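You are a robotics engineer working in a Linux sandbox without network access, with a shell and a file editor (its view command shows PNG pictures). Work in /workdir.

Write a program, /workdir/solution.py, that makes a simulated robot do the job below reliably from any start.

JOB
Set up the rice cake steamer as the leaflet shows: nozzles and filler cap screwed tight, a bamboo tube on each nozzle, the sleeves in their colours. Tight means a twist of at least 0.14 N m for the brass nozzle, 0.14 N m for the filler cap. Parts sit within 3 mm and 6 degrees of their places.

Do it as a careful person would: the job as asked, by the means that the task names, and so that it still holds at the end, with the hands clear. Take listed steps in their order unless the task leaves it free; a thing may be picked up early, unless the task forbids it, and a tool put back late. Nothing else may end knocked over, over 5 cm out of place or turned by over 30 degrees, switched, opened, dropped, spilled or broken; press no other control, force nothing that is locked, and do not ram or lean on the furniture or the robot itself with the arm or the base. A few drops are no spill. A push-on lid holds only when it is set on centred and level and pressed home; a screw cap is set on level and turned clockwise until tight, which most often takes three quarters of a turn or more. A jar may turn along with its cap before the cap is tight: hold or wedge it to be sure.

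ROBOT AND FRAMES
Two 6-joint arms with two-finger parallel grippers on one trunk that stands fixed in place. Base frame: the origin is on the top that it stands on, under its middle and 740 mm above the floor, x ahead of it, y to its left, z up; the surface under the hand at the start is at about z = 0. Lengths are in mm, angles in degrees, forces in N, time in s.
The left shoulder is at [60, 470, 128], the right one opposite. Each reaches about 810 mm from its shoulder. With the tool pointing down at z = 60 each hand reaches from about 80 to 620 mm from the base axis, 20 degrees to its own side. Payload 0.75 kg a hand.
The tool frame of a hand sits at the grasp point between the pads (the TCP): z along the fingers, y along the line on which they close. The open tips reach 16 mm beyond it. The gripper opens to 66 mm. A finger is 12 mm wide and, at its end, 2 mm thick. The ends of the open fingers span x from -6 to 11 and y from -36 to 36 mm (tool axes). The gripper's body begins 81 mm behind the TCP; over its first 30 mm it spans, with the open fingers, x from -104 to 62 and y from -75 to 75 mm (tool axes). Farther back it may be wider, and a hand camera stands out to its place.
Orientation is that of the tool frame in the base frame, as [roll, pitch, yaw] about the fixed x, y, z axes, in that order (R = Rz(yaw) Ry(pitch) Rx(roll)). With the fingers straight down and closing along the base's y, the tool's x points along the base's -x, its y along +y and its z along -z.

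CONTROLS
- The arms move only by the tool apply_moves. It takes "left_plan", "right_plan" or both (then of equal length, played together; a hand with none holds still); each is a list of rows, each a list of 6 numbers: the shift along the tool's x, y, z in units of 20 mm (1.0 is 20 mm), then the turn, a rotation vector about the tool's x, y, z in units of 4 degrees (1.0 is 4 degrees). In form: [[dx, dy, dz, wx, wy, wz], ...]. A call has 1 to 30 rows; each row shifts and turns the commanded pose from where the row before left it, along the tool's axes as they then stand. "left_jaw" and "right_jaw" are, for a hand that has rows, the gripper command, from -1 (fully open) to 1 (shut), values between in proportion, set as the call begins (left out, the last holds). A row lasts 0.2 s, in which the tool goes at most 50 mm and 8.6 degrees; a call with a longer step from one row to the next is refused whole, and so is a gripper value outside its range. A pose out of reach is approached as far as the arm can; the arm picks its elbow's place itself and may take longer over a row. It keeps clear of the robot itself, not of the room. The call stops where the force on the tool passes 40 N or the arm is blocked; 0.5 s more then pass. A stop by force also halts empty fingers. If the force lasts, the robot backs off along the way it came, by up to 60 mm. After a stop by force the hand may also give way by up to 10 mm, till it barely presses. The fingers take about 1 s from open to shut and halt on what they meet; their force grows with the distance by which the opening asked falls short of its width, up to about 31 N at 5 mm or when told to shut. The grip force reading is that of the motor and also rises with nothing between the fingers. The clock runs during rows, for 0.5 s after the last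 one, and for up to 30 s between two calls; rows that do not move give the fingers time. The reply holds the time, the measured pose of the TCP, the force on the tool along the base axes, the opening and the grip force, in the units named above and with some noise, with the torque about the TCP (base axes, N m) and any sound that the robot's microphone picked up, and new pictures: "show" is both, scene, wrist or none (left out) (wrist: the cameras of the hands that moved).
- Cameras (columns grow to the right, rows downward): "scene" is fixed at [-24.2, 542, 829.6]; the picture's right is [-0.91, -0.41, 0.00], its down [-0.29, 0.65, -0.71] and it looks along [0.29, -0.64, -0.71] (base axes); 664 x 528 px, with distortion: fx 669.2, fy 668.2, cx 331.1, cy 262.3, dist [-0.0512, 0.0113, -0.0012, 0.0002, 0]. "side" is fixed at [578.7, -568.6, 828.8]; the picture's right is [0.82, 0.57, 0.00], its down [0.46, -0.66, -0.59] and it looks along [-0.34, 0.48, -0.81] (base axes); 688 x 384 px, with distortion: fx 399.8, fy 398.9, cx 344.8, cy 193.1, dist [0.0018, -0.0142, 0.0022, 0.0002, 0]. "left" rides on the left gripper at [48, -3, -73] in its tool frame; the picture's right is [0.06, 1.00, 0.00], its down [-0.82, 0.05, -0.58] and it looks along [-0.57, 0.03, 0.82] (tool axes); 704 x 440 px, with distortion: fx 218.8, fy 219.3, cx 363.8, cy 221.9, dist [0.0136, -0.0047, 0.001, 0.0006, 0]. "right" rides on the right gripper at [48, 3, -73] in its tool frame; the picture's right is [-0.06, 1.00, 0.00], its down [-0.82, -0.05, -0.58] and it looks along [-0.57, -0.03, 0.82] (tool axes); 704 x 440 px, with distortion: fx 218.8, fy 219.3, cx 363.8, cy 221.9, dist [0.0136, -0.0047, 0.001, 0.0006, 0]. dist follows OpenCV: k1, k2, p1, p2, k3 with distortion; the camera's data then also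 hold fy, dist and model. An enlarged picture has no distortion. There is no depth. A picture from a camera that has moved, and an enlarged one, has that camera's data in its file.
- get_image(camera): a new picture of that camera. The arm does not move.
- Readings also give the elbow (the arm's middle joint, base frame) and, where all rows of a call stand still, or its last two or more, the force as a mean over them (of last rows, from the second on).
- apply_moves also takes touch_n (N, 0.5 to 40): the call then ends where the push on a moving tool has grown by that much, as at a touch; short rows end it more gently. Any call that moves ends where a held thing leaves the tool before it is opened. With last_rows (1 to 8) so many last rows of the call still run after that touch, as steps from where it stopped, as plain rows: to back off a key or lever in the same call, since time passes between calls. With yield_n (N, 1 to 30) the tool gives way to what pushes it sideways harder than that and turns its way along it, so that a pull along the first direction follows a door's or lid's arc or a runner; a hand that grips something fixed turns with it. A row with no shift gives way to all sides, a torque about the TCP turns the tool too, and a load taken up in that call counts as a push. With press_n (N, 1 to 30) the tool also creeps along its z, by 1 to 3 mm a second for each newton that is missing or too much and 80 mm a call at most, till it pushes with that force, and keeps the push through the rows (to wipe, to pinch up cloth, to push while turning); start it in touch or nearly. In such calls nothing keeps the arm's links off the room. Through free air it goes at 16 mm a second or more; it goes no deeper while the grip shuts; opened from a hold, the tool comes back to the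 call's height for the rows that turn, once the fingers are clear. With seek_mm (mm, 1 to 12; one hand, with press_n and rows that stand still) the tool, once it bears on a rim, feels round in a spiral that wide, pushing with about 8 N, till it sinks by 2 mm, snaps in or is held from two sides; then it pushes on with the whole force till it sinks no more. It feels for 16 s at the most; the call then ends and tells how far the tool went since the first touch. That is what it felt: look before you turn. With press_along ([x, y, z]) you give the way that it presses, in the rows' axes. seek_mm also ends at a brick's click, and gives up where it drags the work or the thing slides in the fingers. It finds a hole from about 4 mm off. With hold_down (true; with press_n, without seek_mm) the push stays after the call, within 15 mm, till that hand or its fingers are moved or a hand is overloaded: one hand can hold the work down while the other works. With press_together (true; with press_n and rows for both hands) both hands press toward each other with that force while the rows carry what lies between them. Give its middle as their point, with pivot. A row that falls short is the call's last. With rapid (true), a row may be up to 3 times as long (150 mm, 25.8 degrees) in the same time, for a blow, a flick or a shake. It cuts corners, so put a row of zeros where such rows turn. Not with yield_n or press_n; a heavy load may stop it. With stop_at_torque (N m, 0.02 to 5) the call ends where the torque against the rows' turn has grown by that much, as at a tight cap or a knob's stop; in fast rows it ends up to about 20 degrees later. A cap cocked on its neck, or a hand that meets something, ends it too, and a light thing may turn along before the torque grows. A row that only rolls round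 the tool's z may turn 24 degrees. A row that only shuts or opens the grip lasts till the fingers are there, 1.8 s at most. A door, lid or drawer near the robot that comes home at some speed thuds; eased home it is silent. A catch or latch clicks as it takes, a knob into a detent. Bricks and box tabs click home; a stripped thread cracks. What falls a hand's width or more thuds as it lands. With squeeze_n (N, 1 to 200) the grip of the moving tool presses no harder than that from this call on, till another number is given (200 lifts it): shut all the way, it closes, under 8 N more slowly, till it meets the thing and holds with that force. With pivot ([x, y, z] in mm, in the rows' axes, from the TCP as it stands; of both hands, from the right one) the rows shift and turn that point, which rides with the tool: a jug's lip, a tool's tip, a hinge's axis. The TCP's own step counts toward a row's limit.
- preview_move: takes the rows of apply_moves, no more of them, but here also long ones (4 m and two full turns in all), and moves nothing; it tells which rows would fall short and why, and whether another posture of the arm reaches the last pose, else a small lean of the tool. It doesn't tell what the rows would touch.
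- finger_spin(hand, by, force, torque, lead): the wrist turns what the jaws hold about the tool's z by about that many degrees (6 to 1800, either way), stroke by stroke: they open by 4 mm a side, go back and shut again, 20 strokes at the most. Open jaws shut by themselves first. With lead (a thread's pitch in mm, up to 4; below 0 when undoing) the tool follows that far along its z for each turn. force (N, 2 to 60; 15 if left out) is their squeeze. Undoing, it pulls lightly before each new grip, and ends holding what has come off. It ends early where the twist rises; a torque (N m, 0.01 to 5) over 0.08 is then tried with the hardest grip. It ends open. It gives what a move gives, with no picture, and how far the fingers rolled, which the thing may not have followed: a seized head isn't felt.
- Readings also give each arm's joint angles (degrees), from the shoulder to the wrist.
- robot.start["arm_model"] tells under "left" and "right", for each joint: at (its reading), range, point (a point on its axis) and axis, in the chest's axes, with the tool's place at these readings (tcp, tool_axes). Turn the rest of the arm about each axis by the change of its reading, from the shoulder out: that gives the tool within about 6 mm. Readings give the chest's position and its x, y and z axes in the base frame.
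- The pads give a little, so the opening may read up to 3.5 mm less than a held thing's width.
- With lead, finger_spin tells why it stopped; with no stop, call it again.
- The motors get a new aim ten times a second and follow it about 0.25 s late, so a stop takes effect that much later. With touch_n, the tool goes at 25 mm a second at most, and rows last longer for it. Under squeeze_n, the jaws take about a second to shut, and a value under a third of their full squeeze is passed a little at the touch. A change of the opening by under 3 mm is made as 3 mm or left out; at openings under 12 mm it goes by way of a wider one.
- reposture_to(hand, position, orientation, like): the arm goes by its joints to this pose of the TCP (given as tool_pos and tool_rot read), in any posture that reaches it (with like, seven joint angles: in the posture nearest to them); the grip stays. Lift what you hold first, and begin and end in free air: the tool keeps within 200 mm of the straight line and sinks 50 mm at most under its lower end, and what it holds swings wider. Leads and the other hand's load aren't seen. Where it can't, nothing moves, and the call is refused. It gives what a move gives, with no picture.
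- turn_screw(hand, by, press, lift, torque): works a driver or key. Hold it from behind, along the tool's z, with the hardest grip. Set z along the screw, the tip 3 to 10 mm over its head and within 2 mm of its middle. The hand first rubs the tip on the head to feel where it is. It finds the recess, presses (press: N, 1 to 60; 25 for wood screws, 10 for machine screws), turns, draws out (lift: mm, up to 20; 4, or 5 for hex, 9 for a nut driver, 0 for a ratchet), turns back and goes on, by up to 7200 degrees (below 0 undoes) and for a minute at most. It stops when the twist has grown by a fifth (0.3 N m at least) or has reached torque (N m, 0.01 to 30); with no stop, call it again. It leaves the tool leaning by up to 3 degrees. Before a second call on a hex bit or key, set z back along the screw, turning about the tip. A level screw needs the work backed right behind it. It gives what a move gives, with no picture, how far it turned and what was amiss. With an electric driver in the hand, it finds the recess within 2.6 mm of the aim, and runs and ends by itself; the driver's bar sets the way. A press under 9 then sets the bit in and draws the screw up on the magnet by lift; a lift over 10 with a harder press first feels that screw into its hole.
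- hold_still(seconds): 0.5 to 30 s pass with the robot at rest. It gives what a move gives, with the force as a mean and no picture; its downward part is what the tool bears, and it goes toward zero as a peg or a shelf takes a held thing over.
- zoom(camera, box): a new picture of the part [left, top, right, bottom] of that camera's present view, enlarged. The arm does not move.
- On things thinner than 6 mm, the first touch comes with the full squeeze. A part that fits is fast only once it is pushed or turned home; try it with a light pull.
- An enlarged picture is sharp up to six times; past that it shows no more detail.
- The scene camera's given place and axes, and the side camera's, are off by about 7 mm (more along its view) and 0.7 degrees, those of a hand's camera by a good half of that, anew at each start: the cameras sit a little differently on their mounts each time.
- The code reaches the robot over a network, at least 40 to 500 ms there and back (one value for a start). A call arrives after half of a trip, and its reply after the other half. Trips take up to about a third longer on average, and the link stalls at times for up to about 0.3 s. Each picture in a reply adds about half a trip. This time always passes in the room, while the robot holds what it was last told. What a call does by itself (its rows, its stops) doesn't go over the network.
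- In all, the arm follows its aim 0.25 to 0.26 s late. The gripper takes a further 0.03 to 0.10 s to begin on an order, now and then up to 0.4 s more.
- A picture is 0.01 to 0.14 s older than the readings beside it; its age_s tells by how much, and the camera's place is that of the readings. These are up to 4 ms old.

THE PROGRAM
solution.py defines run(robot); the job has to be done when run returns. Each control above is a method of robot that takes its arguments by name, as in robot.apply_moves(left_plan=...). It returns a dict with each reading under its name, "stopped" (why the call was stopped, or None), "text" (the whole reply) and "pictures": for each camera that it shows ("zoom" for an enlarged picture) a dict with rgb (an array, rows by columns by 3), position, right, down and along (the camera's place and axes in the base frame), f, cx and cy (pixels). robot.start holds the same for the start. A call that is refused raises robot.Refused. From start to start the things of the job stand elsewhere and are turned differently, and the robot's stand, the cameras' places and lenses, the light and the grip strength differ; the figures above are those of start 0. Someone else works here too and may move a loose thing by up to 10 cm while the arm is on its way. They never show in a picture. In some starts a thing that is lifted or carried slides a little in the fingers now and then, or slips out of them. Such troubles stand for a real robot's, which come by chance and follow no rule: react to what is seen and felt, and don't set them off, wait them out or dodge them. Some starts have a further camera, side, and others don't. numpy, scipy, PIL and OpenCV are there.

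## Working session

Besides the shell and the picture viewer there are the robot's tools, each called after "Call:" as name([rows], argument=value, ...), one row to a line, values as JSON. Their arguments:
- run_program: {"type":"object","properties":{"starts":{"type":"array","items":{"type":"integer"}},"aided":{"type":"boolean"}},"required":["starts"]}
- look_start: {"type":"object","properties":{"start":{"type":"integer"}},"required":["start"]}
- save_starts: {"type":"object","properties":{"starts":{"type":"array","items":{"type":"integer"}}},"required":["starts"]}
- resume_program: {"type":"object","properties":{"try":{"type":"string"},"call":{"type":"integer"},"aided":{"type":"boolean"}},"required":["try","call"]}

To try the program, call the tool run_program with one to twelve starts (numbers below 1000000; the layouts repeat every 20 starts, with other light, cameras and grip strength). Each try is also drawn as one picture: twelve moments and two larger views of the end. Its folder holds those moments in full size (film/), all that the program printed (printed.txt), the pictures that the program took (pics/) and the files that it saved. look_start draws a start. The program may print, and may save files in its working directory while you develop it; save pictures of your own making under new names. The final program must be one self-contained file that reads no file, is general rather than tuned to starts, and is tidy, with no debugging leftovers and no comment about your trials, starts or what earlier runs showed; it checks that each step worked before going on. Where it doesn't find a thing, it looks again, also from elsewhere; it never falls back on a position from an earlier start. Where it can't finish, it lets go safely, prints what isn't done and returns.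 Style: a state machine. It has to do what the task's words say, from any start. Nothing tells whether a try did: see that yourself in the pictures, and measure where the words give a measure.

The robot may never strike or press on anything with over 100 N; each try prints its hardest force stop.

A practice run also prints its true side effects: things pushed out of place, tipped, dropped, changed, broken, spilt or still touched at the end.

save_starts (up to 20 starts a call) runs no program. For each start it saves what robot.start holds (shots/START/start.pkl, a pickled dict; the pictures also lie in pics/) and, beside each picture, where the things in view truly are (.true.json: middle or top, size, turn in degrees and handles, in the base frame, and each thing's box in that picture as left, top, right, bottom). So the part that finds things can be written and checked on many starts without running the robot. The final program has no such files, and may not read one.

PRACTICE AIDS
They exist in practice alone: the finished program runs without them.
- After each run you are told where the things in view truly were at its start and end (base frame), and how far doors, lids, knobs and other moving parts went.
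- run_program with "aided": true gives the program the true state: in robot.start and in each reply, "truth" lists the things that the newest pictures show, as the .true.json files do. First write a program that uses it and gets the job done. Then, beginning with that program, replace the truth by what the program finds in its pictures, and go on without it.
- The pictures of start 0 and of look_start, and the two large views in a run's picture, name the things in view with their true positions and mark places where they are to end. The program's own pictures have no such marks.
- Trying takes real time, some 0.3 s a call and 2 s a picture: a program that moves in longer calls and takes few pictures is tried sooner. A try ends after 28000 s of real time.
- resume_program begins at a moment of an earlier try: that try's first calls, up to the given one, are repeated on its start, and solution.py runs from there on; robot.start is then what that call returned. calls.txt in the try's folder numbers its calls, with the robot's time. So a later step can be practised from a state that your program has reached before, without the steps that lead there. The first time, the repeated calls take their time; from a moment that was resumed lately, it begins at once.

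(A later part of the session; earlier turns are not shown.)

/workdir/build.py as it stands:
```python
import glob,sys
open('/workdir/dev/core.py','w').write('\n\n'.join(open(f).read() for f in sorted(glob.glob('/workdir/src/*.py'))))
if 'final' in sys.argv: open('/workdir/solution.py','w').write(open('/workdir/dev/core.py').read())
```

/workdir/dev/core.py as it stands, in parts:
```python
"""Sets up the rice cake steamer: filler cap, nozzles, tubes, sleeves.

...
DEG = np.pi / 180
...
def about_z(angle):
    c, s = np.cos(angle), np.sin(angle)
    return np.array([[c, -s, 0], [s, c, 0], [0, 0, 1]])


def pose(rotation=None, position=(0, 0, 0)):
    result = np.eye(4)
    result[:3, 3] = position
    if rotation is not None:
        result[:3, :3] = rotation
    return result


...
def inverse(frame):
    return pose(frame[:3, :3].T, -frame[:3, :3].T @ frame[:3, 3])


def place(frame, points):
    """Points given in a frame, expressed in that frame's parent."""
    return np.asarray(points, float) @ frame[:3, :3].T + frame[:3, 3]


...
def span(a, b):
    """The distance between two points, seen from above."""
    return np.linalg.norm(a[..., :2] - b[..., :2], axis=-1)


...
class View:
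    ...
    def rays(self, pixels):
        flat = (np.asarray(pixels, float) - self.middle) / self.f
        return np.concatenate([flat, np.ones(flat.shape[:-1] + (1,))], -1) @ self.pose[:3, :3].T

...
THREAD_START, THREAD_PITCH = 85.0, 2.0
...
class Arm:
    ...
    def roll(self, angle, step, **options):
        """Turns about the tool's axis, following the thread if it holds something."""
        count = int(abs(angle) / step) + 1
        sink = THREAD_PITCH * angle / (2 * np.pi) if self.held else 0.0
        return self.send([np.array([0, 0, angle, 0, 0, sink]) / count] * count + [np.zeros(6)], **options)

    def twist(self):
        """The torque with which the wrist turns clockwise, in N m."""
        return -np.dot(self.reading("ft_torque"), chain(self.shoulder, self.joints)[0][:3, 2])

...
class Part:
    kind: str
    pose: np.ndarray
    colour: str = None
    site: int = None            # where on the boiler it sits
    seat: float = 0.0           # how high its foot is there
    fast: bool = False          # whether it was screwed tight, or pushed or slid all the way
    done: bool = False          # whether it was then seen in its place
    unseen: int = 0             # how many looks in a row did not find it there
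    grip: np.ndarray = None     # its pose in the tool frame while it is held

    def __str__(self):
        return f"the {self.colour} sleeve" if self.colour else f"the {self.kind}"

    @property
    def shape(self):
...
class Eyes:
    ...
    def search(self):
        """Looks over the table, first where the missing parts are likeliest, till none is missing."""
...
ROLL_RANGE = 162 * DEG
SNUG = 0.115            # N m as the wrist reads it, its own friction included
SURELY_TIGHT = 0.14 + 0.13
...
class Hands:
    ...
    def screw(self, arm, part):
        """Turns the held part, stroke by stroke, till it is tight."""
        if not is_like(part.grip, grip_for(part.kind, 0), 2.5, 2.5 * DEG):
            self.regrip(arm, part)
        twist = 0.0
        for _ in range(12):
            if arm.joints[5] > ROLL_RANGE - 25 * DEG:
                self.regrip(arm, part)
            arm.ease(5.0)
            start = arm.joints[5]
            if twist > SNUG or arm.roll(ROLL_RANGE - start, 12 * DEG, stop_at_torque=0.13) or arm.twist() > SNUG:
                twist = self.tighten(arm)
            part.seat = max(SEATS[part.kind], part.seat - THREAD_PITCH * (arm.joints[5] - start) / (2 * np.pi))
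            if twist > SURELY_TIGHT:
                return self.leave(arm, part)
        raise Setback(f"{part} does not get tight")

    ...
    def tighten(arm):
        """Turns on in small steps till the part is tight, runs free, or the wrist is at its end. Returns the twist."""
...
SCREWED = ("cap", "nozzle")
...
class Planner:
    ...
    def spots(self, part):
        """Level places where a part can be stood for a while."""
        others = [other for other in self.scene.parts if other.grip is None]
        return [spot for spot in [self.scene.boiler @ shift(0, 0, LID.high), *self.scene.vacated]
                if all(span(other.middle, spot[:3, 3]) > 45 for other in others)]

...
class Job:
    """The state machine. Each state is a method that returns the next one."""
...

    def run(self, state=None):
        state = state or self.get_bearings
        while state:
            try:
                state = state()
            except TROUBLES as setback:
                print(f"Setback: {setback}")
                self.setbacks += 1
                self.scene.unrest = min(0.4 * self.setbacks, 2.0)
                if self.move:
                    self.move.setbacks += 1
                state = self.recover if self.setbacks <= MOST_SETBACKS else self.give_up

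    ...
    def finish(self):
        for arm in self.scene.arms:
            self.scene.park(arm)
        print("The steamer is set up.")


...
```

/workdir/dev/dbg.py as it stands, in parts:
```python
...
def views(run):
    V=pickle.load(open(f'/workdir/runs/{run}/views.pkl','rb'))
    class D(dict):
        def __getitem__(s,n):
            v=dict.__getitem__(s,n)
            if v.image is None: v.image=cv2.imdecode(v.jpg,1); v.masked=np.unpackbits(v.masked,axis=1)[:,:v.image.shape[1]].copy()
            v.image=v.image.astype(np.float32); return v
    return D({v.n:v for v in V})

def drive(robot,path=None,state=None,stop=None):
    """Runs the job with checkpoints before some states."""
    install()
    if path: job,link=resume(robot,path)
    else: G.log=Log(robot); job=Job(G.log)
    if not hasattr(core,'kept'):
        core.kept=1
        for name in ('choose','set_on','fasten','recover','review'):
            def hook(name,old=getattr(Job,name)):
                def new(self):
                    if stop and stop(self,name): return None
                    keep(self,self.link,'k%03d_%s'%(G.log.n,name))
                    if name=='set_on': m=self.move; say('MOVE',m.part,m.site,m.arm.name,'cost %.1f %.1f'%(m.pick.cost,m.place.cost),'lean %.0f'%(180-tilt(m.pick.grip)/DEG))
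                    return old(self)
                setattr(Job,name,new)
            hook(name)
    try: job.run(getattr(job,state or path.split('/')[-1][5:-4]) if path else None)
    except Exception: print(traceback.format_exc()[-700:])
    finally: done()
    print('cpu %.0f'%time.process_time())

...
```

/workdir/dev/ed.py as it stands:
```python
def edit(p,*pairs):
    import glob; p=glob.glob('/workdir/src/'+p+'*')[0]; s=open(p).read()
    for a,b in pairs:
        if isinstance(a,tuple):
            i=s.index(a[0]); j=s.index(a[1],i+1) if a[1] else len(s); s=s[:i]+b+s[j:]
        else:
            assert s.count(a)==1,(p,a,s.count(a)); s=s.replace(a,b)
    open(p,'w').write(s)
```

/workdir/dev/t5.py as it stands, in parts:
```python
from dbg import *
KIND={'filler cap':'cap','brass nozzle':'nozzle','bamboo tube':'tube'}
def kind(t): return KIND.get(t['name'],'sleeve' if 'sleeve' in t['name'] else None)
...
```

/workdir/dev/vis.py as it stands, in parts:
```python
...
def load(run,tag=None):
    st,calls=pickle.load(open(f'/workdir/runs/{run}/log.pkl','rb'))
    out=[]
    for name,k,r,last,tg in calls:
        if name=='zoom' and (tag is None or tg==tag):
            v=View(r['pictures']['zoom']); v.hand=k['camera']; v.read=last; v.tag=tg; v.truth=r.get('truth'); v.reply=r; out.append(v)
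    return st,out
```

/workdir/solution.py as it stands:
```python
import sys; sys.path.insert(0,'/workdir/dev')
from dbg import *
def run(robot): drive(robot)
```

```bash
cd /workdir; cat > dev/sl.py <<'E'
import sys,glob,re,numpy as np
np.set_printoptions(precision=1,suppress=True,linewidth=200)
vec=lambda s,k:np.array(re.search(k+r' \[([^\]]*)\]',s)[1].split(),float)
R=[]
for run in sorted(sum((glob.glob('/workdir/runs/%s_*'%a) for a in sys.argv[1:]),[])):
    L=[l.strip() for l in open(run+'/log.txt')]; before={}
    for i,l in enumerate(L):
        if l.startswith('MISFIT the tube'): before.setdefault(l.split()[3],vec(l,'off'))
        if l.startswith('> slide') and 'take_hold' not in ''.join(L[i-28:i]):
            e=[x for x in L[i-5:i] if x.startswith('glide')][-2:]; g=[]
            for x in L[i+1:]:
                if x.startswith('glide'): g.append(x)
                else: break
            m=next(x for x in L[i:] if x.startswith('MISFIT the tube')); site=m.split()[3]
            M=np.array([vec(x,'miss') for x in e+g]); T=np.array([vec(x,'rot') for x in e+g])
            R.append((np.hypot(*vec(m,'off')[:2]),'%s %s before %.1f after %.1f | zmiss %s lat %s rot %s'%(run[-3:],l.split()[4][0],np.hypot(*before[site][:2]),np.hypot(*vec(m,'off')[:2]),M[:,2].round().astype(int),np.hypot(M[:,0],M[:,1]),np.hypot(T[:,0],T[:,1]).max().round(1))))
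for r in sorted(R): print(r[1])
E
python3 dev/sl.py 027
```

```text
606 r before 0.2 after 0.1 | zmiss [ 0 -8 -4  2 -1  1  1] lat [0.9 0.9 0.1 1.1 1.1 1.3 1.2] rot 1.1
616 r before 0.8 after 0.1 | zmiss [ 1 -6 -2  0  1  2  2] lat [0.8 0.6 0.2 0.2 0.4 0.1 0.2] rot 1.1
609 r before 0.5 after 0.1 | zmiss [ 1 -4 -1  2  1  2  0] lat [0.2 1.  0.9 0.2 0.4 0.1 0. ] rot 0.5
609 r before 0.8 after 0.2 | zmiss [ 0 -6  2  0  1  0  0] lat [1.1 0.8 1.  0.6 0.9 0.6 0.5] rot 0.7
610 r before 0.2 after 0.2 | zmiss [-2 -7 -2  0 -2  0 -1] lat [0.9 1.5 1.6 0.4 0.2 0.4 0.6] rot 0.7
601 r before 0.4 after 0.2 | zmiss [ 1 -2 -1  1 -2  0  0] lat [0.2 1.1 1.5 0.7 0.3 0.4 0.3] rot 0.5
601 r before 0.5 after 0.2 | zmiss [ 3 -8  0 -3 -1  1  0] lat [0.7 0.6 0.6 0.4 0.2 0.1 0.7] rot 1.0
602 l before 0.3 after 0.2 | zmiss [ 0 -1 -3  1  0  0 -1] lat [0.6 0.4 1.1 0.9 0.1 1.1 0.9] rot 0.8
602 r before 0.4 after 0.2 | zmiss [ -1 -10  -3   0   1   1   1] lat [0.3 0.3 1.1 0.3 0.6 0.1 0.2] rot 0.8
605 r before 0.1 after 0.2 | zmiss [ 2 -4  0  0  1  0 -1] lat [0.4 0.5 0.2 0.7 0.2 0.4 0.3] rot 0.4
616 r before 1.2 after 0.2 | zmiss [ 2 -6  0  0  3  2  0] lat [0.2 0.3 0.6 0.5 0.1 0.7 0.7] rot 0.8
617 r before 0.5 after 0.2 | zmiss [ 0 -3 -2  0 -1  1 -1] lat [0.3 0.9 0.5 1.6 0.2 0.4 0.2] rot 0.5
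611 r before 0.1 after 0.3 | zmiss [-2 -2 -2  2 -1  0  0] lat [0.2 1.  1.2 0.5 0.6 1.1 0.1] rot 0.6
609 r before 0.4 after 0.3 | zmiss [ 0 -4 -3  1  2  1  1] lat [0.5 0.8 1.3 0.9 0.4 0.4 0.4] rot 0.8
610 r before 0.2 after 0.3 | zmiss [ 1 -4 -1  1 -2  0  0] lat [0.8 0.7 0.3 0.4 0.5 0.1 0.1] rot 0.5
602 r before 0.7 after 0.4 | zmiss [ 1 -9 -2  0  0  0  0] lat [0.6 0.8 0.6 0.3 0.4 0.8 0.5] rot 1.2
604 r before 0.3 after 0.4 | zmiss [ 0 -3 -3  1 -1  0  0] lat [0.8 0.9 0.4 0.3 0.6 0.3 0.3] rot 0.7
606 r before 0.4 after 0.4 | zmiss [-2 -4  0 -1  2  1  1] lat [1.2 0.8 0.1 0.4 0.3 1.  0.8] rot 0.4
610 r before 0.2 after 0.4 | zmiss [-2 -7  1  2  0  0  0] lat [0.7 0.7 0.8 1.  0.5 0.7 0.7] rot 0.3
611 r before 0.8 after 0.4 | zmiss [ 2 -2 -2  1  3  2  0] lat [0.6 0.7 0.6 0.6 0.3 0.5 0.2] rot 0.5
604 r before 0.4 after 0.4 | zmiss [-1 -5 -2  0 -1  0  0] lat [1.1 0.9 0.4 0.7 0.4 0.3 0.2] rot 0.8
605 r before 0.8 after 0.4 | zmiss [ 1 -4  2  0  0  1 -1] lat [0.8 0.4 0.6 0.3 0.3 0.7 0.5] rot 0.4
611 r before 0.7 after 0.4 | zmiss [ 2 -5 -1  0 -1  0  0] lat [0.7 0.4 0.8 0.9 0.4 0.6 0.4] rot 0.5
606 r before 0.6 after 0.4 | zmiss [-1 -6 -3  1  0  1  0] lat [0.1 0.3 0.8 0.5 0.4 0.8 0.4] rot 0.8
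604 r before 0.8 after 0.5 | zmiss [ 1 -8  1 -3  2  2  1] lat [0.5 0.3 0.9 0.1 0.4 0.5 1.3] rot 0.6
605 r before 0.5 after 0.5 | zmiss [ 0 -7 -2  3  3  1  1] lat [0.7 0.8 0.5 0.2 0.5 0.4 0.5] rot 0.7
601 r before 0.6 after 0.5 | zmiss [ 0 -5  0  1  1  0  0] lat [0.9 0.5 0.2 0.9 0.4 0.4 0.2] rot 1.0
608 r before 1.3 after 0.6 | zmiss [ 0 -8  0  2  1  1  1] lat [0.2 1.4 1.1 0.3 0.9 1.  0.6] rot 0.6
608 r before 0.8 after 0.7 | zmiss [  1 -10   0   2   2   1   0] lat [1.2 1.1 0.8 0.6 0.6 0.2 0.7] rot 1.1
617 r before 0.8 after 0.7 | zmiss [ 1 -6  0  1  0  2  0] lat [0.4 0.7 0.7 0.5 0.1 0.6 0.5] rot 0.6
616 r before 0.3 after 0.9 | zmiss [ 0 -4 -3  0  0  1  1] lat [0.5 0.5 0.9 0.3 0.4 0.5 0.7] rot 0.5
613 r before 0.5 after 1.1 | zmiss [ 2 -6 -1 -1 -1  3  0] lat [0.5 0.9 0.9 1.  0.4 0.4 0.3] rot 0.6
608 l before 0.4 after 1.1 | zmiss [ 1 -1 11 21  6  1  1  0] lat [2.4 1.  2.2 4.2 1.2 1.2 0.6 0.8] rot 2.5
613 l before 0.4 after 1.3 | zmiss [-3 -4  0  0 -1  6  6] lat [0.5 0.7 0.6 0.9 0.5 2.2 1.8] rot 0.9
617 l before 0.6 after 1.3 | zmiss [ 1 -4 -3  0  1  1  1] lat [0.3 0.9 1.8 0.6 0.7 0.4 0.4] rot 0.7
613 r before 0.9 after 1.6 | zmiss [ -1 -10  -2   0  -2   2   0] lat [0.4 0.6 0.7 0.8 0.5 0.6 0.7] rot 1.1
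```

```bash
cd /workdir/dev; python3 - <<'E'
from dbg import *
import glob
for run in sorted(glob.glob('/workdir/runs/027_*')):
    V=pickle.load(open(run+'/views.pkl','rb')); H={}
    for v in V:
        if not v.truth: continue
        b=[t for t in v.truth if 'boiler' in t['name']]
        if not b: continue
        b=b[0]; key=[k for k in b if 'yaw' in k or 'turn' in k][0]; B=pose(about_z((b[key]+90)*DEG),(*b['centre'][:2],0))
        for t in v.truth:
            if ('brass nozzle' in t['name'] or 'filler cap' in t['name']) and 80<t['centre'][2]<98:
                l=place(inverse(B),t['centre']); s=span(l,SITES).argmin()
                if span(l,SITES)[s]<5 and any(x in v.tag for x in('check','review','set_on')): H.setdefault(s,[]).append(round((t[key]-b[key]+180)%360-180))
    print(run[-3:],{int(s):(h[0],min(h),max(h),h[-1]) for s,h in sorted(H.items())})
E
grep -n "doors\|moving\|went\|turned by" /workdir/runs/027_start601/*.txt | head -3; ls /workdir/runs/027_start601 | grep -v "^k"
```

```text
601 {0: (156, 156, 156, 156), 1: (-93, -93, -93, -93), 2: (166, 166, 166, 166), 3: (104, 104, 104, 104)}
602 {0: (136, 136, 136, 136), 1: (128, 128, 128, 128), 2: (105, 105, 106, 106), 3: (96, 95, 96, 96)}
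604 {0: (16, 16, 16, 16), 1: (27, 27, 27, 27), 2: (29, 29, 29, 29), 3: (-16, -17, -16, -17)}
605 {0: (73, 73, 73, 73), 1: (43, 43, 44, 44), 2: (133, 133, 134, 134), 3: (115, 114, 115, 115)}
606 {0: (58, 58, 58, 58), 1: (55, 55, 55, 55), 2: (55, 55, 55, 55), 3: (-107, -108, -107, -108)}
608 {0: (-147, -147, -147, -147), 1: (-156, -156, -155, -155), 2: (-153, -153, -153, -153), 3: (-156, -156, -156, -156)}
609 {0: (-148, -149, -148, -149), 1: (-155, -155, -155, -155), 2: (140, 140, 140, 140), 3: (173, 173, 174, 173)}
610 {0: (159, 159, 159, 159), 1: (145, 145, 145, 145), 2: (139, 139, 140, 139), 3: (125, 124, 125, 124)}
611 {0: (41, 40, 41, 41), 1: (18, 18, 18, 18), 2: (-117, -117, -117, -117), 3: (-132, -132, -132, -132)}
613 {0: (-155, -155, -154, -154), 1: (-168, -168, -167, -167), 2: (-143, -143, -143, -143), 3: (178, 178, 179, 179)}
616 {0: (-125, -125, -125, -125), 1: (-155, -156, -155, -155), 2: (-164, -164, -164, -164), 3: (-162, -163, -162, -162)}
617 {0: (165, 165, 165, 165), 1: (124, 124, 124, 124), 2: (139, 139, 139, 139), 3: (105, 105, 105, 105)}
calls.txt
film
film.png
log.txt
pics
printed.txt
solution.py
views.pkl
```

```bash
cd /workdir/dev && python3 - <<'E'
from ed import edit
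edit('50',("    done: bool = False ","    twist: float = 0.0          # N m that the wrist read when it was screwed tight\n    done: bool = False "))
edit('70',("        twist = 0.0\n        for _ in range(12):","        part.twist = 0.0\n        for _ in range(12):"),
("            if twist > SNUG or arm.roll(ROLL_RANGE - start, 12 * DEG, stop_at_torque=0.13) or arm.twist() > SNUG:\n                twist = self.tighten(arm)",
"            if part.twist > SNUG or arm.roll(ROLL_RANGE - start, 12 * DEG, stop_at_torque=0.13) or arm.twist() > SNUG:\n                part.twist = self.tighten(arm)"),
("            if twist > SURELY_TIGHT:\n                return self.leave","            if part.twist > SURELY_TIGHT:\n                return self.leave"))
edit('80',("    def run(self, state=None):\n        state = state or self.get_bearings","    def run(self):\n        state = self.get_bearings"),
('        print("The steamer is set up.")','''        twist = min(part.twist for part in self.scene.parts if part.kind in SCREWED)
        misfit = max(map(self.scene.misfit, self.scene.parts))
        print(f"The steamer is set up: least twist read {twist:.2f} N m, worst misfit {misfit:.0%} of what is allowed.")'''))
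s=open('dbg.py').read()
s=s.replace("    try: job.run(getattr(job,state or path.split('/')[-1][5:-4]) if path else None)","    if path: Job.get_bearings=lambda self,n=state or path.split('/')[-1].split('_',1)[1][:-4]: getattr(self,n)\n    try: job.run()")
open('dbg.py','w').write(s)
E
cd ..; python3 build.py final; grep -n '.\{121,\}' solution.py; python3 - <<'E'
import ast,sys,builtins,re
src=open('/workdir/solution.py').read(); t=ast.parse(src)
names=[n.id for n in ast.walk(t) if isinstance(n,ast.Name) and isinstance(n.ctx,ast.Load)]+[n.attr for n in ast.walk(t) if isinstance(n,ast.Attribute) and isinstance(n.ctx,ast.Load)]
defs=[n.name for n in ast.walk(t) if isinstance(n,(ast.FunctionDef,ast.ClassDef))]+[n.id for n in ast.walk(t) if isinstance(n,ast.Name) and isinstance(n.ctx,ast.Store)]+[n.attr for n in ast.walk(t) if isinstance(n,ast.Attribute) and isinstance(n.ctx,ast.Store)]
print('unused',sorted(set(defs)-set(names)))
args=[a.arg for n in ast.walk(t) if isinstance(n,ast.arguments) for a in n.args+n.kwonlyargs+[x for x in (n.vararg,n.kwarg) if x]]
print('undefined',sorted({n.id for n in ast.walk(t) if isinstance(n,ast.Name)}-set(defs)-set(args)-set(dir(builtins))))
for n in ast.walk(t):
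    if isinstance(n,ast.FunctionDef):
        used={x.id for x in ast.walk(n) if isinstance(x,ast.Name) and isinstance(x.ctx,ast.Load)}
        un=[a.arg for a in n.args.args if a.arg not in used and a.arg!='self']+[x.id for x in ast.walk(n) if isinstance(x,ast.Name) and isinstance(x.ctx,ast.Store) and x.id not in used and x.id!='_']
        if un: print(n.name,un)
E
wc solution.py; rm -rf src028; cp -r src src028
```

```text
unused ['THREAD_START', '_', '__init__', '__str__', 'at_height']
undefined ['cv2', 'dataclass', 'itertools', 'np', 'refusal', 'setback', 'suppress']
edges ['eye', 'step']
hides ['eye', 'margin']
spots ['part']
 2006 11817 98592 solution.py
```

```bash
cd /workdir/dev && python3 - <<'E'
from ed import edit
edit('30',("THREAD_START, THREAD_PITCH = 85.0, 2.0","THREAD_PITCH = 2.0"))
edit('20',(("    def rays(self, pixels):","    def shows"),""))
edit('80',("    def spots(self, part):","    def spots(self):"),("self.spots(part)","self.spots()"),("planner.spots(part)","planner.spots()"))
E
cd ..; python3 build.py final; grep -n "\.rays(" solution.py; python3 -c "import solution"; rm -rf src028; cp -r src src028; cp solution.py solution028.py
```

```text
(no output)
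```

Call:
run_program(starts=[700,703,707,712,714,715,718,719,724,733,736,737])

```text
start 700: the program ran to its end; ended at 1058 s after 674 calls; force stops 0; side effects: none; picture: runs/028_start700/film.png
truly, at the start (base frame, mm): steamer boiler middle [351.0, -104.0, 45.0], turned -89.0 degrees; bamboo tube middle [61.0, -337.0, 55.0], turned -66.0 degrees; red rattan sleeve middle [360.0, -305.0, 24.0], turned -95.0 degrees; bamboo tube middle [353.0, -384.0, 59.0], turned -95.0 degrees; yellow rattan sleeve middle [450.0, -312.0, 24.0], turned -95.0 degrees; bamboo tube middle [443.0, -392.0, 59.0], turned -95.0 degrees; green rattan sleeve middle [271.0, -297.0, 24.0], turned -95.0 degrees; brass nozzle middle [285.0, 100.0, 22.0], turned -91.0 degrees; brass nozzle middle [336.0, 174.0, 22.0], turned -91.0 degrees; brass nozzle middle [395.0, 98.0, 22.0], turned -91.0 degrees; filler cap middle [441.0, 173.0, 14.0], turned -91.0 degrees; bamboo tray middle [357.0, -344.0, 9.0], turned -95.0 degrees; nozzle tray middle [356.0, 139.0, 7.0], turned -91.0 degrees; rice cake steamer leaflet middle [630.0, -137.0, 133.0], turned -92.0 degrees
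truly, at the end (base frame, mm): steamer boiler middle [346.0, -112.0, 45.0], turned -92.0 degrees; bamboo tube middle [358.0, -163.0, 148.0], turned 101.0 degrees; red rattan sleeve middle [362.0, -62.0, 150.0], turned -170.0 degrees; bamboo tube middle [361.0, -63.0, 148.0], turned -66.0 degrees; yellow rattan sleeve middle [399.0, -114.0, 150.0], turned -53.0 degrees; bamboo tube middle [398.0, -114.0, 148.0], turned -36.0 degrees; green rattan sleeve middle [359.0, -163.0, 150.0], turned -94.0 degrees; brass nozzle middle [358.0, -163.0, 96.0], turned -179.0 degrees; brass nozzle middle [361.0, -62.0, 96.0], turned -78.0 degrees; brass nozzle middle [398.0, -114.0, 96.0], turned 44.0 degrees; filler cap middle [298.0, -111.0, 88.0], turned 100.0 degrees; bamboo tray middle [357.0, -344.0, 9.0], turned -95.0 degrees; polvoron press leaflet middle [414.0, 780.0, 443.0], turned -90.0 degrees; nozzle tray middle [356.0, 139.0, 7.0], turned -91.0 degrees
The steamer is set up: least twist read 0.27 N m, worst misfit 50% of what is allowed.

start 703: the program ran to its end; ended at 1181 s after 564 calls; force stops 0; side effects: none; picture: runs/028_start703/film.png
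truly, at the start (base frame, mm): steamer boiler middle [248.0, -5.0, 45.0], turned -92.0 degrees; bamboo tube middle [198.0, -281.0, 59.0], turned -129.0 degrees; red rattan sleeve middle [255.0, -213.0, 24.0], turned -88.0 degrees; bamboo tube middle [257.0, -293.0, 59.0], turned -88.0 degrees; yellow rattan sleeve middle [345.0, -210.0, 24.0], turned -88.0 degrees; bamboo tube middle [347.0, -290.0, 59.0], turned -88.0 degrees; green rattan sleeve middle [56.0, -234.0, 20.0], turned 63.0 degrees; brass nozzle middle [168.0, 209.0, 22.0], turned -95.0 degrees; brass nozzle middle [224.0, 279.0, 22.0], turned -95.0 degrees; brass nozzle middle [277.0, 199.0, 22.0], turned -95.0 degrees; filler cap middle [329.0, 270.0, 14.0], turned -95.0 degrees; bamboo tray middle [256.0, -253.0, 9.0], turned -88.0 degrees; rice cake steamer leaflet middle [531.0, 22.0, 133.0], turned -93.0 degrees; nozzle tray middle [241.0, 243.0, 7.0], turned -95.0 degrees
truly, at the end (base frame, mm): steamer boiler middle [247.0, 2.0, 45.0], turned -90.0 degrees; bamboo tube middle [299.0, 2.0, 148.0], turned -26.0 degrees; red rattan sleeve middle [261.0, 50.0, 150.0], turned -74.0 degrees; bamboo tube middle [260.0, -48.0, 148.0], turned -87.0 degrees; yellow rattan sleeve middle [299.0, 2.0, 150.0], turned -65.0 degrees; bamboo tube middle [261.0, 51.0, 149.0], turned -47.0 degrees; green rattan sleeve middle [260.0, -49.0, 150.0], turned 32.0 degrees; brass nozzle middle [260.0, -48.0, 96.0], turned 58.0 degrees; brass nozzle middle [261.0, 52.0, 96.0], turned 41.0 degrees; brass nozzle middle [299.0, 2.0, 96.0], turned 45.0 degrees; filler cap middle [199.0, 2.0, 88.0], turned 18.0 degrees; bamboo tray middle [256.0, -253.0, 9.0], turned -88.0 degrees; nozzle tray middle [241.0, 243.0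, 7.0], turned -95.0 degrees
Setback: the yellow sleeve is not where it was
The steamer is set up: least twist read 0.27 N m, worst misfit 78% of what is allowed.

start 707: the program ran to its end; ended at 1107 s after 680 calls; force stops 0; side effects: none; picture: runs/028_start707/film.png
truly, at the start (base frame, mm): steamer boiler middle [382.0, -54.0, 45.0], turned -87.0 degrees; bamboo tube middle [296.0, -293.0, 59.0], turned 175.0 degrees; red rattan sleeve middle [358.0, -257.0, 24.0], turned -89.0 degrees; bamboo tube middle [359.0, -337.0, 59.0], turned -89.0 degrees; yellow rattan sleeve middle [448.0, -256.0, 24.0], turned -89.0 degrees; bamboo tube middle [449.0, -336.0, 59.0], turned -89.0 degrees; green rattan sleeve middle [182.0, -331.0, 20.0], turned -130.0 degrees; brass nozzle middle [263.0, 171.0, 22.0], turned -98.0 degrees; brass nozzle middle [322.0, 239.0, 22.0], turned -98.0 degrees; brass nozzle middle [372.0, 156.0, 22.0], turned -98.0 degrees; filler cap middle [427.0, 224.0, 14.0], turned -98.0 degrees; nozzle tray middle [338.0, 201.0, 7.0], turned -98.0 degrees; bamboo tray middle [358.0, -297.0, 9.0], turned -89.0 degrees; rice cake steamer leaflet middle [630.0, -6.0, 133.0], turned -87.0 degrees
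truly, at the end (base frame, mm): steamer boiler middle [366.0, -76.0, 45.0], turned -82.0 degrees; bamboo tube middle [373.0, -24.0, 148.0], turned -134.0 degrees; red rattan sleeve middle [373.0, -24.0, 150.0], turned -157.0 degrees; bamboo tube middle [417.0, -69.0, 148.0], turned -51.0 degrees; yellow rattan sleeve middle [418.0, -68.0, 150.0], turned -67.0 degrees; bamboo tube middle [386.0, -124.0, 148.0], turned -82.0 degrees; green rattan sleeve middle [386.0, -124.0, 150.0], turned -170.0 degrees; brass nozzle middle [386.0, -124.0, 96.0], turned -14.0 degrees; brass nozzle middle [372.0, -24.0, 96.0], turned -167.0 degrees; brass nozzle middle [417.0, -69.0, 96.0], turned 79.0 degrees; filler cap middle [318.0, -83.0, 88.0], turned 64.0 degrees; bamboo tray middle [357.0, -297.0, 9.0], turned -89.0 degrees; nozzle tray middle [338.0, 201.0, 7.0], turned -98.0 degrees
The steamer is set up: least twist read 0.28 N m, worst misfit 24% of what is allowed.

start 712: the program ran to its end; ended at 919 s after 583 calls; force stops 0; side effects: none; picture: runs/028_start712/film.png
truly, at the start (base frame, mm): steamer boiler middle [323.0, 69.0, 45.0], turned 179.0 degrees; bamboo tube middle [196.0, -280.0, 55.0], turned -176.0 degrees; red rattan sleeve middle [349.0, -140.0, 24.0], turned -88.0 degrees; bamboo tube middle [352.0, -220.0, 59.0], turned -88.0 degrees; yellow rattan sleeve middle [439.0, -137.0, 24.0], turned -88.0 degrees; bamboo tube middle [442.0, -217.0, 59.0], turned -88.0 degrees; green rattan sleeve middle [274.0, -144.0, 24.0], turned 48.0 degrees; brass nozzle middle [278.0, 271.0, 22.0], turned -99.0 degrees; brass nozzle middle [339.0, 337.0, 22.0], turned -99.0 degrees; brass nozzle middle [386.0, 254.0, 22.0],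 turned -99.0 degrees; filler cap middle [443.0, 321.0, 14.0], turned -99.0 degrees; bamboo tray middle [351.0, -180.0, 9.0], turned -88.0 degrees; nozzle tray middle [353.0, 300.0, 7.0], turned -99.0 degrees; rice cake steamer leaflet middle [630.0, 57.0, 133.0], turned -92.0 degrees
truly, at the end (base frame, mm): steamer boiler middle [322.0, 76.0, 45.0], turned -178.0 degrees; bamboo tube middle [324.0, 24.0, 148.0], turned 173.0 degrees; red rattan sleeve middle [374.0, 64.0, 150.0], turned -144.0 degrees; bamboo tube middle [373.0, 64.0, 148.0], turned -101.0 degrees; yellow rattan sleeve middle [324.0, 23.0, 150.0], turned -10.0 degrees; bamboo tube middle [272.0, 60.0, 148.0], turned -68.0 degrees; green rattan sleeve middle [272.0, 60.0, 150.0], turned 51.0 degrees; brass nozzle middle [324.0, 24.0, 96.0], turned 48.0 degrees; brass nozzle middle [272.0, 61.0, 96.0], turned 11.0 degrees; brass nozzle middle [373.0, 65.0, 96.0], turned 19.0 degrees; filler cap middle [320.0, 124.0, 88.0], turned 21.0 degrees; nozzle tray middle [353.0, 300.0, 7.0], turned -99.0 degrees; bamboo tray middle [351.0, -180.0, 9.0], turned -88.0 degrees
The steamer is set up: least twist read 0.27 N m, worst misfit 23% of what is allowed.

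start 714: the program ran to its end; ended at 1061 s after 631 calls; force stops 0; side effects: none; picture: runs/028_start714/film.png
truly, at the start (base frame, mm): steamer boiler middle [285.0, -1.0, 45.0], turned 174.0 degrees; bamboo tube middle [247.0, -200.0, 59.0], turned 151.0 degrees; red rattan sleeve middle [305.0, -200.0, 24.0], turned -90.0 degrees; bamboo tube middle [305.0, -280.0, 59.0], turned -90.0 degrees; yellow rattan sleeve middle [395.0, -200.0, 24.0], turned -90.0 degrees; bamboo tube middle [395.0, -280.0, 59.0], turned -90.0 degrees; green rattan sleeve middle [132.0, -265.0, 20.0], turned 156.0 degrees; brass nozzle middle [229.0, 207.0, 22.0], turned -90.0 degrees; brass nozzle middle [279.0, 282.0, 22.0], turned -90.0 degrees; brass nozzle middle [339.0, 207.0, 22.0], turned -90.0 degrees; filler cap middle [384.0, 281.0, 14.0], turned -90.0 degrees; nozzle tray middle [299.0, 247.0, 7.0], turned -90.0 degrees; bamboo tray middle [305.0, -240.0, 9.0], turned -90.0 degrees; rice cake steamer leaflet middle [584.0, 35.0, 133.0], turned -87.0 degrees
truly, at the end (base frame, mm): steamer boiler middle [283.0, 3.0, 45.0], turned 173.0 degrees; bamboo tube middle [278.0, -47.0, 149.0], turned -153.0 degrees; red rattan sleeve middle [334.0, -16.0, 150.0], turned -97.0 degrees; bamboo tube middle [333.0, -16.0, 149.0], turned -81.0 degrees; yellow rattan sleeve middle [278.0, -46.0, 150.0], turned -52.0 degrees; bamboo tube middle [232.0, -3.0, 148.0], turned -67.0 degrees; green rattan sleeve middle [232.0, -3.0, 150.0], turned 175.0 degrees; brass nozzle middle [277.0, -48.0, 96.0], turned 48.0 degrees; brass nozzle middle [332.0, -16.0, 96.0], turned 46.0 degrees; brass nozzle middle [232.0, -4.0, 96.0], turned 32.0 degrees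; filler cap middle [289.0, 51.0, 88.0], turned 28.0 degrees; nozzle tray middle [299.0, 247.0, 7.0], turned -90.0 degrees; bamboo tray middle [305.0, -240.0, 9.0], turned -90.0 degrees; soy sauce cruet middle [350.0, 780.0, 171.0], turned -90.0 degrees
Setback: the red sleeve is not home
Setback: the green sleeve is not where it was
Setback: the yellow sleeve slid in the fingers
Setback: the yellow sleeve is not home
The steamer is set up: least twist read 0.28 N m, worst misfit 70% of what is allowed.

start 715: the program ran to its end; ended at 1141 s after 667 calls; force stops 0; side effects: none; picture: runs/028_start715/film.png
truly, at the start (base frame, mm): steamer boiler middle [300.0, -66.0, 45.0], turned -90.0 degrees; bamboo tube middle [63.0, -253.0, 55.0], turned 129.0 degrees; red rattan sleeve middle [305.0, -250.0, 24.0], turned -90.0 degrees; bamboo tube middle [305.0, -330.0, 59.0], turned -90.0 degrees; yellow rattan sleeve middle [395.0, -250.0, 24.0], turned -90.0 degrees; bamboo tube middle [395.0, -330.0, 59.0], turned -90.0 degrees; green rattan sleeve middle [223.0, -272.0, 24.0], turned 165.0 degrees; brass nozzle middle [221.0, 154.0, 22.0], turned -96.0 degrees; brass nozzle middle [278.0, 223.0, 22.0], turned -96.0 degrees; brass nozzle middle [331.0, 143.0, 22.0], turned -96.0 degrees; filler cap middle [383.0, 213.0, 14.0], turned -96.0 degrees; bamboo tray middle [305.0, -290.0, 9.0], turned -90.0 degrees; nozzle tray middle [295.0, 187.0, 7.0], turned -96.0 degrees; rice cake steamer leaflet middle [588.0, -75.0, 133.0], turned -88.0 degrees
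truly, at the end (base frame, mm): steamer boiler middle [302.0, -68.0, 45.0], turned -92.0 degrees; bamboo tube middle [314.0, -119.0, 148.0], turned 93.0 degrees; red rattan sleeve middle [318.0, -19.0, 150.0], turned -145.0 degrees; bamboo tube middle [317.0, -18.0, 148.0], turned -63.0 degrees; yellow rattan sleeve middle [354.0, -70.0, 150.0], turned -46.0 degrees; bamboo tube middle [354.0, -70.0, 148.0], turned -61.0 degrees; green rattan sleeve middle [314.0, -119.0, 150.0], turned 178.0 degrees; brass nozzle middle [314.0, -119.0, 96.0], turned 19.0 degrees; brass nozzle middle [317.0, -18.0, 96.0], turned 52.0 degrees; brass nozzle middle [354.0, -70.0, 96.0], turned 148.0 degrees; filler cap middle [254.0, -67.0, 88.0], turned 27.0 degrees; bamboo tray middle [305.0, -291.0, 9.0], turned -90.0 degrees; soy sauce cruet middle [350.0, 730.0, 171.0], turned -90.0 degrees; nozzle tray middle [295.0, 187.0, 7.0], turned -95.0 degrees; polvoron press leaflet middle [364.0, 830.0, 443.0], turned -90.0 degrees
Setback: the nozzle slid in the fingers
The steamer is set up: least twist read 0.30 N m, worst misfit 24% of what is allowed.

start 718: the program ran to its end; ended at 1118 s after 627 calls; force stops 0; side effects: none; picture: runs/028_start718/film.png
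truly, at the start (base frame, mm): steamer boiler middle [315.0, -58.0, 45.0], turned -94.0 degrees; bamboo tube middle [183.0, -266.0, 55.0], turned -114.0 degrees; red rattan sleeve middle [367.0, -265.0, 24.0], turned -90.0 degrees; bamboo tube middle [367.0, -345.0, 59.0], turned -90.0 degrees; yellow rattan sleeve middle [457.0, -265.0, 24.0], turned -90.0 degrees; bamboo tube middle [457.0, -345.0, 59.0], turned -90.0 degrees; green rattan sleeve middle [277.0, -264.0, 24.0], turned -90.0 degrees; brass nozzle middle [262.0, 163.0, 22.0], turned -91.0 degrees; brass nozzle middle [314.0, 237.0, 22.0], turned -91.0 degrees; brass nozzle middle [372.0, 160.0, 22.0], turned -91.0 degrees; filler cap middle [419.0, 234.0, 14.0], turned -91.0 degrees; nozzle tray middle [333.0, 201.0, 7.0], turned -91.0 degrees; bamboo tray middle [367.0, -305.0, 9.0], turned -90.0 degrees; rice cake steamer leaflet middle [622.0, -35.0, 133.0], turned -89.0 degrees
truly, at the end (base frame, mm): steamer boiler middle [311.0, -58.0, 45.0], turned -96.0 degrees; bamboo tube middle [320.0, -109.0, 148.0], turned -105.0 degrees; red rattan sleeve middle [331.0, -9.0, 150.0], turned -171.0 degrees; bamboo tube middle [330.0, -9.0, 148.0], turned -68.0 degrees; yellow rattan sleeve middle [363.0, -64.0, 150.0], turned -51.0 degrees; bamboo tube middle [363.0, -63.0, 148.0], turned -53.0 degrees; green rattan sleeve middle [320.0, -110.0, 150.0], turned -81.0 degrees; brass nozzle middle [329.0, -9.0, 96.0], turned 67.0 degrees; brass nozzle middle [320.0, -109.0, 96.0], turned 107.0 degrees; brass nozzle middle [363.0, -63.0, 96.0], turned -10.0 degrees; filler cap middle [263.0, -53.0, 88.0], turned 17.0 degrees; bamboo tray middle [367.0, -305.0, 9.0], turned -90.0 degrees; nozzle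 tray middle [333.0, 201.0, 7.0], turned -91.0 degrees
The steamer is set up: least twist read 0.28 N m, worst misfit 33% of what is allowed.

start 719: the program ran to its end; ended at 1129 s after 592 calls; force stops 0; side effects: none; picture: runs/028_start719/film.png
truly, at the start (base frame, mm): steamer boiler middle [288.0, -3.0, 45.0], turned -164.0 degrees; bamboo tube middle [78.0, -193.0, 55.0], turned -53.0 degrees; red rattan sleeve middle [321.0, -215.0, 24.0], turned -93.0 degrees; bamboo tube middle [318.0, -295.0, 59.0], turned -93.0 degrees; yellow rattan sleeve middle [411.0, -219.0, 24.0], turned -93.0 degrees; bamboo tube middle [407.0, -299.0, 59.0], turned -93.0 degrees; green rattan sleeve middle [52.0, -263.0, 20.0], turned -78.0 degrees; brass nozzle middle [223.0, 208.0, 22.0], turned -96.0 degrees; brass nozzle middle [280.0, 278.0, 22.0], turned -96.0 degrees; brass nozzle middle [332.0, 198.0, 22.0], turned -96.0 degrees; filler cap middle [384.0, 268.0, 14.0], turned -96.0 degrees; bamboo tray middle [319.0, -255.0, 9.0], turned -93.0 degrees; nozzle tray middle [296.0, 241.0, 7.0], turned -96.0 degrees; rice cake steamer leaflet middle [582.0, -11.0, 133.0], turned -88.0 degrees
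truly, at the end (base frame, mm): steamer boiler middle [286.0, 0.0, 45.0], turned -166.0 degrees; bamboo tube middle [299.0, -50.0, 148.0], turned -67.0 degrees; red rattan sleeve middle [338.0, 0.0, 150.0], turned -76.0 degrees; bamboo tube middle [338.0, -1.0, 148.0], turned -64.0 degrees; yellow rattan sleeve middle [299.0, -49.0, 150.0], turned -23.0 degrees; bamboo tube middle [241.0, -25.0, 148.0], turned -95.0 degrees; green rattan sleeve middle [241.0, -25.0, 150.0], turned -124.0 degrees; brass nozzle middle [299.0, -50.0, 96.0], turned 63.0 degrees; brass nozzle middle [241.0, -25.0, 96.0], turned 33.0 degrees; brass nozzle middle [338.0, -1.0, 96.0], turned 39.0 degrees; filler cap middle [274.0, 47.0, 88.0], turned 2.0 degrees; nozzle tray middle [296.0, 241.0, 7.0], turned -96.0 degrees; bamboo tray middle [319.0, -255.0, 9.0], turned -93.0 degrees
The steamer is set up: least twist read 0.28 N m, worst misfit 54% of what is allowed.

start 724: the program ran to its end; ended at 921 s after 574 calls; force stops 0; side effects: none; picture: runs/028_start724/film.png
truly, at the start (base frame, mm): steamer boiler middle [199.0, -7.0, 45.0], turned 10.0 degrees; bamboo tube middle [94.0, -315.0, 55.0], turned -42.0 degrees; red rattan sleeve middle [273.0, -197.0, 24.0], turned -94.0 degrees; bamboo tube middle [267.0, -277.0, 59.0], turned -94.0 degrees; yellow rattan sleeve middle [362.0, -203.0, 24.0], turned -94.0 degrees; bamboo tube middle [357.0, -283.0, 59.0], turned -94.0 degrees; green rattan sleeve middle [85.0, -230.0, 20.0], turned -14.0 degrees; brass nozzle middle [156.0, 232.0, 22.0], turned -100.0 degrees; brass nozzle middle [218.0, 297.0, 22.0], turned -100.0 degrees; brass nozzle middle [264.0, 212.0, 22.0], turned -100.0 degrees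; filler cap middle [321.0, 278.0, 14.0], turned -100.0 degrees; bamboo tray middle [270.0, -237.0, 9.0], turned -94.0 degrees; nozzle tray middle [232.0, 259.0, 7.0], turned -100.0 degrees; rice cake steamer leaflet middle [539.0, 39.0, 133.0], turned -89.0 degrees
truly, at the end (base frame, mm): steamer boiler middle [199.0, -6.0, 45.0], turned 10.0 degrees; bamboo tube middle [147.0, -1.0, 148.0], turned 86.0 degrees; red rattan sleeve middle [147.0, 0.0, 150.0], turned -82.0 degrees; bamboo tube middle [190.0, 46.0, 148.0], turned -71.0 degrees; yellow rattan sleeve middle [190.0, 45.0, 150.0], turned -67.0 degrees; bamboo tube middle [246.0, 16.0, 148.0], turned -43.0 degrees; green rattan sleeve middle [246.0, 17.0, 150.0], turned 57.0 degrees; brass nozzle middle [246.0, 16.0, 96.0], turned 39.0 degrees; brass nozzle middle [147.0, -1.0, 96.0], turned 24.0 degrees; brass nozzle middle [190.0, 45.0, 96.0], turned 17.0 degrees; filler cap middle [207.0, -53.0, 88.0], turned -8.0 degrees; nozzle tray middle [232.0, 259.0, 7.0], turned -100.0 degrees; bamboo tray middle [270.0, -237.0, 9.0], turned -94.0 degrees
The steamer is set up: least twist read 0.27 N m, worst misfit 52% of what is allowed.

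start 733: the program ran to its end; ended at 981 s after 603 calls; force stops 0; side effects: none; picture: runs/028_start733/film.png
truly, at the start (base frame, mm): steamer boiler middle [334.0, 40.0, 45.0], turned -176.0 degrees; bamboo tube middle [181.0, -251.0, 55.0], turned 72.0 degrees; red rattan sleeve middle [363.0, -161.0, 24.0], turned -90.0 degrees; bamboo tube middle [363.0, -241.0, 59.0], turned -90.0 degrees; yellow rattan sleeve middle [453.0, -161.0, 24.0], turned -90.0 degrees; bamboo tube middle [453.0, -241.0, 59.0], turned -90.0 degrees; green rattan sleeve middle [256.0, -174.0, 24.0], turned 21.0 degrees; brass nozzle middle [271.0, 267.0, 22.0], turned -95.0 degrees; brass nozzle middle [327.0, 338.0, 22.0], turned -95.0 degrees; brass nozzle middle [381.0, 258.0, 22.0], turned -95.0 degrees; filler cap middle [432.0, 329.0, 14.0], turned -95.0 degrees; bamboo tray middle [363.0, -201.0, 9.0], turned -90.0 degrees; nozzle tray middle [344.0, 301.0, 7.0], turned -95.0 degrees; rice cake steamer leaflet middle [640.0, 19.0, 133.0], turned -90.0 degrees
truly, at the end (base frame, mm): steamer boiler middle [332.0, 43.0, 45.0], turned -178.0 degrees; bamboo tube middle [334.0, -9.0, 148.0], turned 59.0 degrees; red rattan sleeve middle [385.0, 32.0, 150.0], turned -147.0 degrees; bamboo tube middle [384.0, 33.0, 149.0], turned -73.0 degrees; yellow rattan sleeve middle [335.0, -8.0, 150.0], turned -43.0 degrees; bamboo tube middle [283.0, 26.0, 148.0], turned -73.0 degrees; green rattan sleeve middle [283.0, 27.0, 150.0], turned 22.0 degrees; brass nozzle middle [334.0, -9.0, 96.0], turned 43.0 degrees; brass nozzle middle [382.0, 32.0, 96.0], turned 29.0 degrees; brass nozzle middle [282.0, 27.0, 96.0], turned 19.0 degrees; filler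 cap middle [330.0, 91.0, 88.0], turned 22.0 degrees; nozzle tray middle [344.0, 301.0, 7.0], turned -95.0 degrees; bamboo tray middle [363.0, -201.0, 9.0], turned -90.0 degrees
The steamer is set up: least twist read 0.28 N m, worst misfit 63% of what is allowed.

start 736: the program ran to its end; ended at 1013 s after 608 calls; force stops 0; side effects: none; picture: runs/028_start736/film.png
truly, at the start (base frame, mm): steamer boiler middle [258.0, -13.0, 45.0], turned -174.0 degrees; bamboo tube middle [-57.0, -195.0, 55.0], turned -155.0 degrees; red rattan sleeve middle [254.0, -207.0, 24.0], turned -88.0 degrees; bamboo tube middle [256.0, -287.0, 59.0], turned -88.0 degrees; yellow rattan sleeve middle [343.0, -205.0, 24.0], turned -88.0 degrees; bamboo tube middle [346.0, -285.0, 59.0], turned -88.0 degrees; green rattan sleeve middle [170.0, -286.0, 24.0], turned 0.0 degrees; brass nozzle middle [162.0, 200.0, 22.0], turned -103.0 degrees; brass nozzle middle [228.0, 262.0, 22.0], turned -103.0 degrees; brass nozzle middle [270.0, 175.0, 22.0], turned -103.0 degrees; filler cap middle [330.0, 238.0, 14.0], turned -103.0 degrees; bamboo tray middle [255.0, -247.0, 9.0], turned -88.0 degrees; rice cake steamer leaflet middle [539.0, -47.0, 133.0], turned -92.0 degrees; nozzle tray middle [240.0, 223.0, 7.0], turned -103.0 degrees
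truly, at the end (base frame, mm): steamer boiler middle [259.0, -10.0, 45.0], turned -174.0 degrees; bamboo tube middle [309.0, -19.0, 149.0], turned 153.0 degrees; red rattan sleeve middle [309.0, -19.0, 150.0], turned -83.0 degrees; bamboo tube middle [210.0, -28.0, 148.0], turned -54.0 degrees; yellow rattan sleeve middle [265.0, -61.0, 150.0], turned -39.0 degrees; bamboo tube middle [265.0, -61.0, 148.0], turned -36.0 degrees; green rattan sleeve middle [210.0, -28.0, 150.0], turned 69.0 degrees; brass nozzle middle [265.0, -61.0, 96.0], turned -154.0 degrees; brass nozzle middle [211.0, -29.0, 96.0], turned 17.0 degrees; brass nozzle middle [310.0, -18.0, 96.0], turned 32.0 degrees; filler cap middle [254.0, 38.0, 88.0], turned 34.0 degrees; bamboo tray middle [255.0, -247.0, 9.0], turned -88.0 degrees; nozzle tray middle [240.0, 223.0, 7.0], turned -103.0 degrees
The steamer is set up: least twist read 0.28 N m, worst misfit 75% of what is allowed.

start 737: the program ran to its end; ended at 1044 s after 583 calls; force stops 0; side effects: none; picture: runs/028_start737/film.png
truly, at the start (base frame, mm): steamer boiler middle [213.0, 3.0, 45.0], turned -93.0 degrees; bamboo tube middle [34.0, -323.0, 55.0], turned -93.0 degrees; red rattan sleeve middle [216.0, -207.0, 24.0], turned -89.0 degrees; bamboo tube middle [217.0, -287.0, 59.0], turned -89.0 degrees; yellow rattan sleeve middle [306.0, -205.0, 24.0], turned -89.0 degrees; bamboo tube middle [307.0, -285.0, 59.0], turned -89.0 degrees; green rattan sleeve middle [133.0, -219.0, 24.0], turned -55.0 degrees; brass nozzle middle [131.0, 217.0, 22.0], turned -95.0 degrees; brass nozzle middle [187.0, 287.0, 22.0], turned -95.0 degrees; brass nozzle middle [240.0, 207.0, 22.0], turned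 -95.0 degrees; filler cap middle [292.0, 278.0, 14.0], turned -95.0 degrees; rice cake steamer leaflet middle [482.0, 12.0, 133.0], turned -87.0 degrees; bamboo tray middle [217.0, -247.0, 9.0], turned -89.0 degrees; nozzle tray middle [204.0, 251.0, 7.0], turned -95.0 degrees
truly, at the end (base frame, mm): steamer boiler middle [213.0, 9.0, 45.0], turned -92.0 degrees; bamboo tube middle [224.0, -41.0, 148.0], turned 17.0 degrees; red rattan sleeve middle [229.0, 60.0, 150.0], turned -76.0 degrees; bamboo tube middle [229.0, 59.0, 148.0], turned -93.0 degrees; yellow rattan sleeve middle [265.0, 8.0, 150.0], turned -61.0 degrees; bamboo tube middle [265.0, 7.0, 148.0], turned -46.0 degrees; green rattan sleeve middle [224.0, -42.0, 150.0], turned -75.0 degrees; brass nozzle middle [228.0, 59.0, 96.0], turned 51.0 degrees; brass nozzle middle [265.0, 7.0, 96.0], turned 29.0 degrees; brass nozzle middle [224.0, -42.0, 96.0], turned 45.0 degrees; filler cap middle [165.0, 11.0, 88.0], turned 15.0 degrees; nozzle tray middle [204.0, 251.0, 7.0], turned -95.0 degrees; bamboo tray middle [216.0, -247.0, 9.0], turned -89.0 degrees
Setback: the tube slid in the fingers
The steamer is set up: least twist read 0.27 N m, worst misfit 35% of what is allowed.
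```

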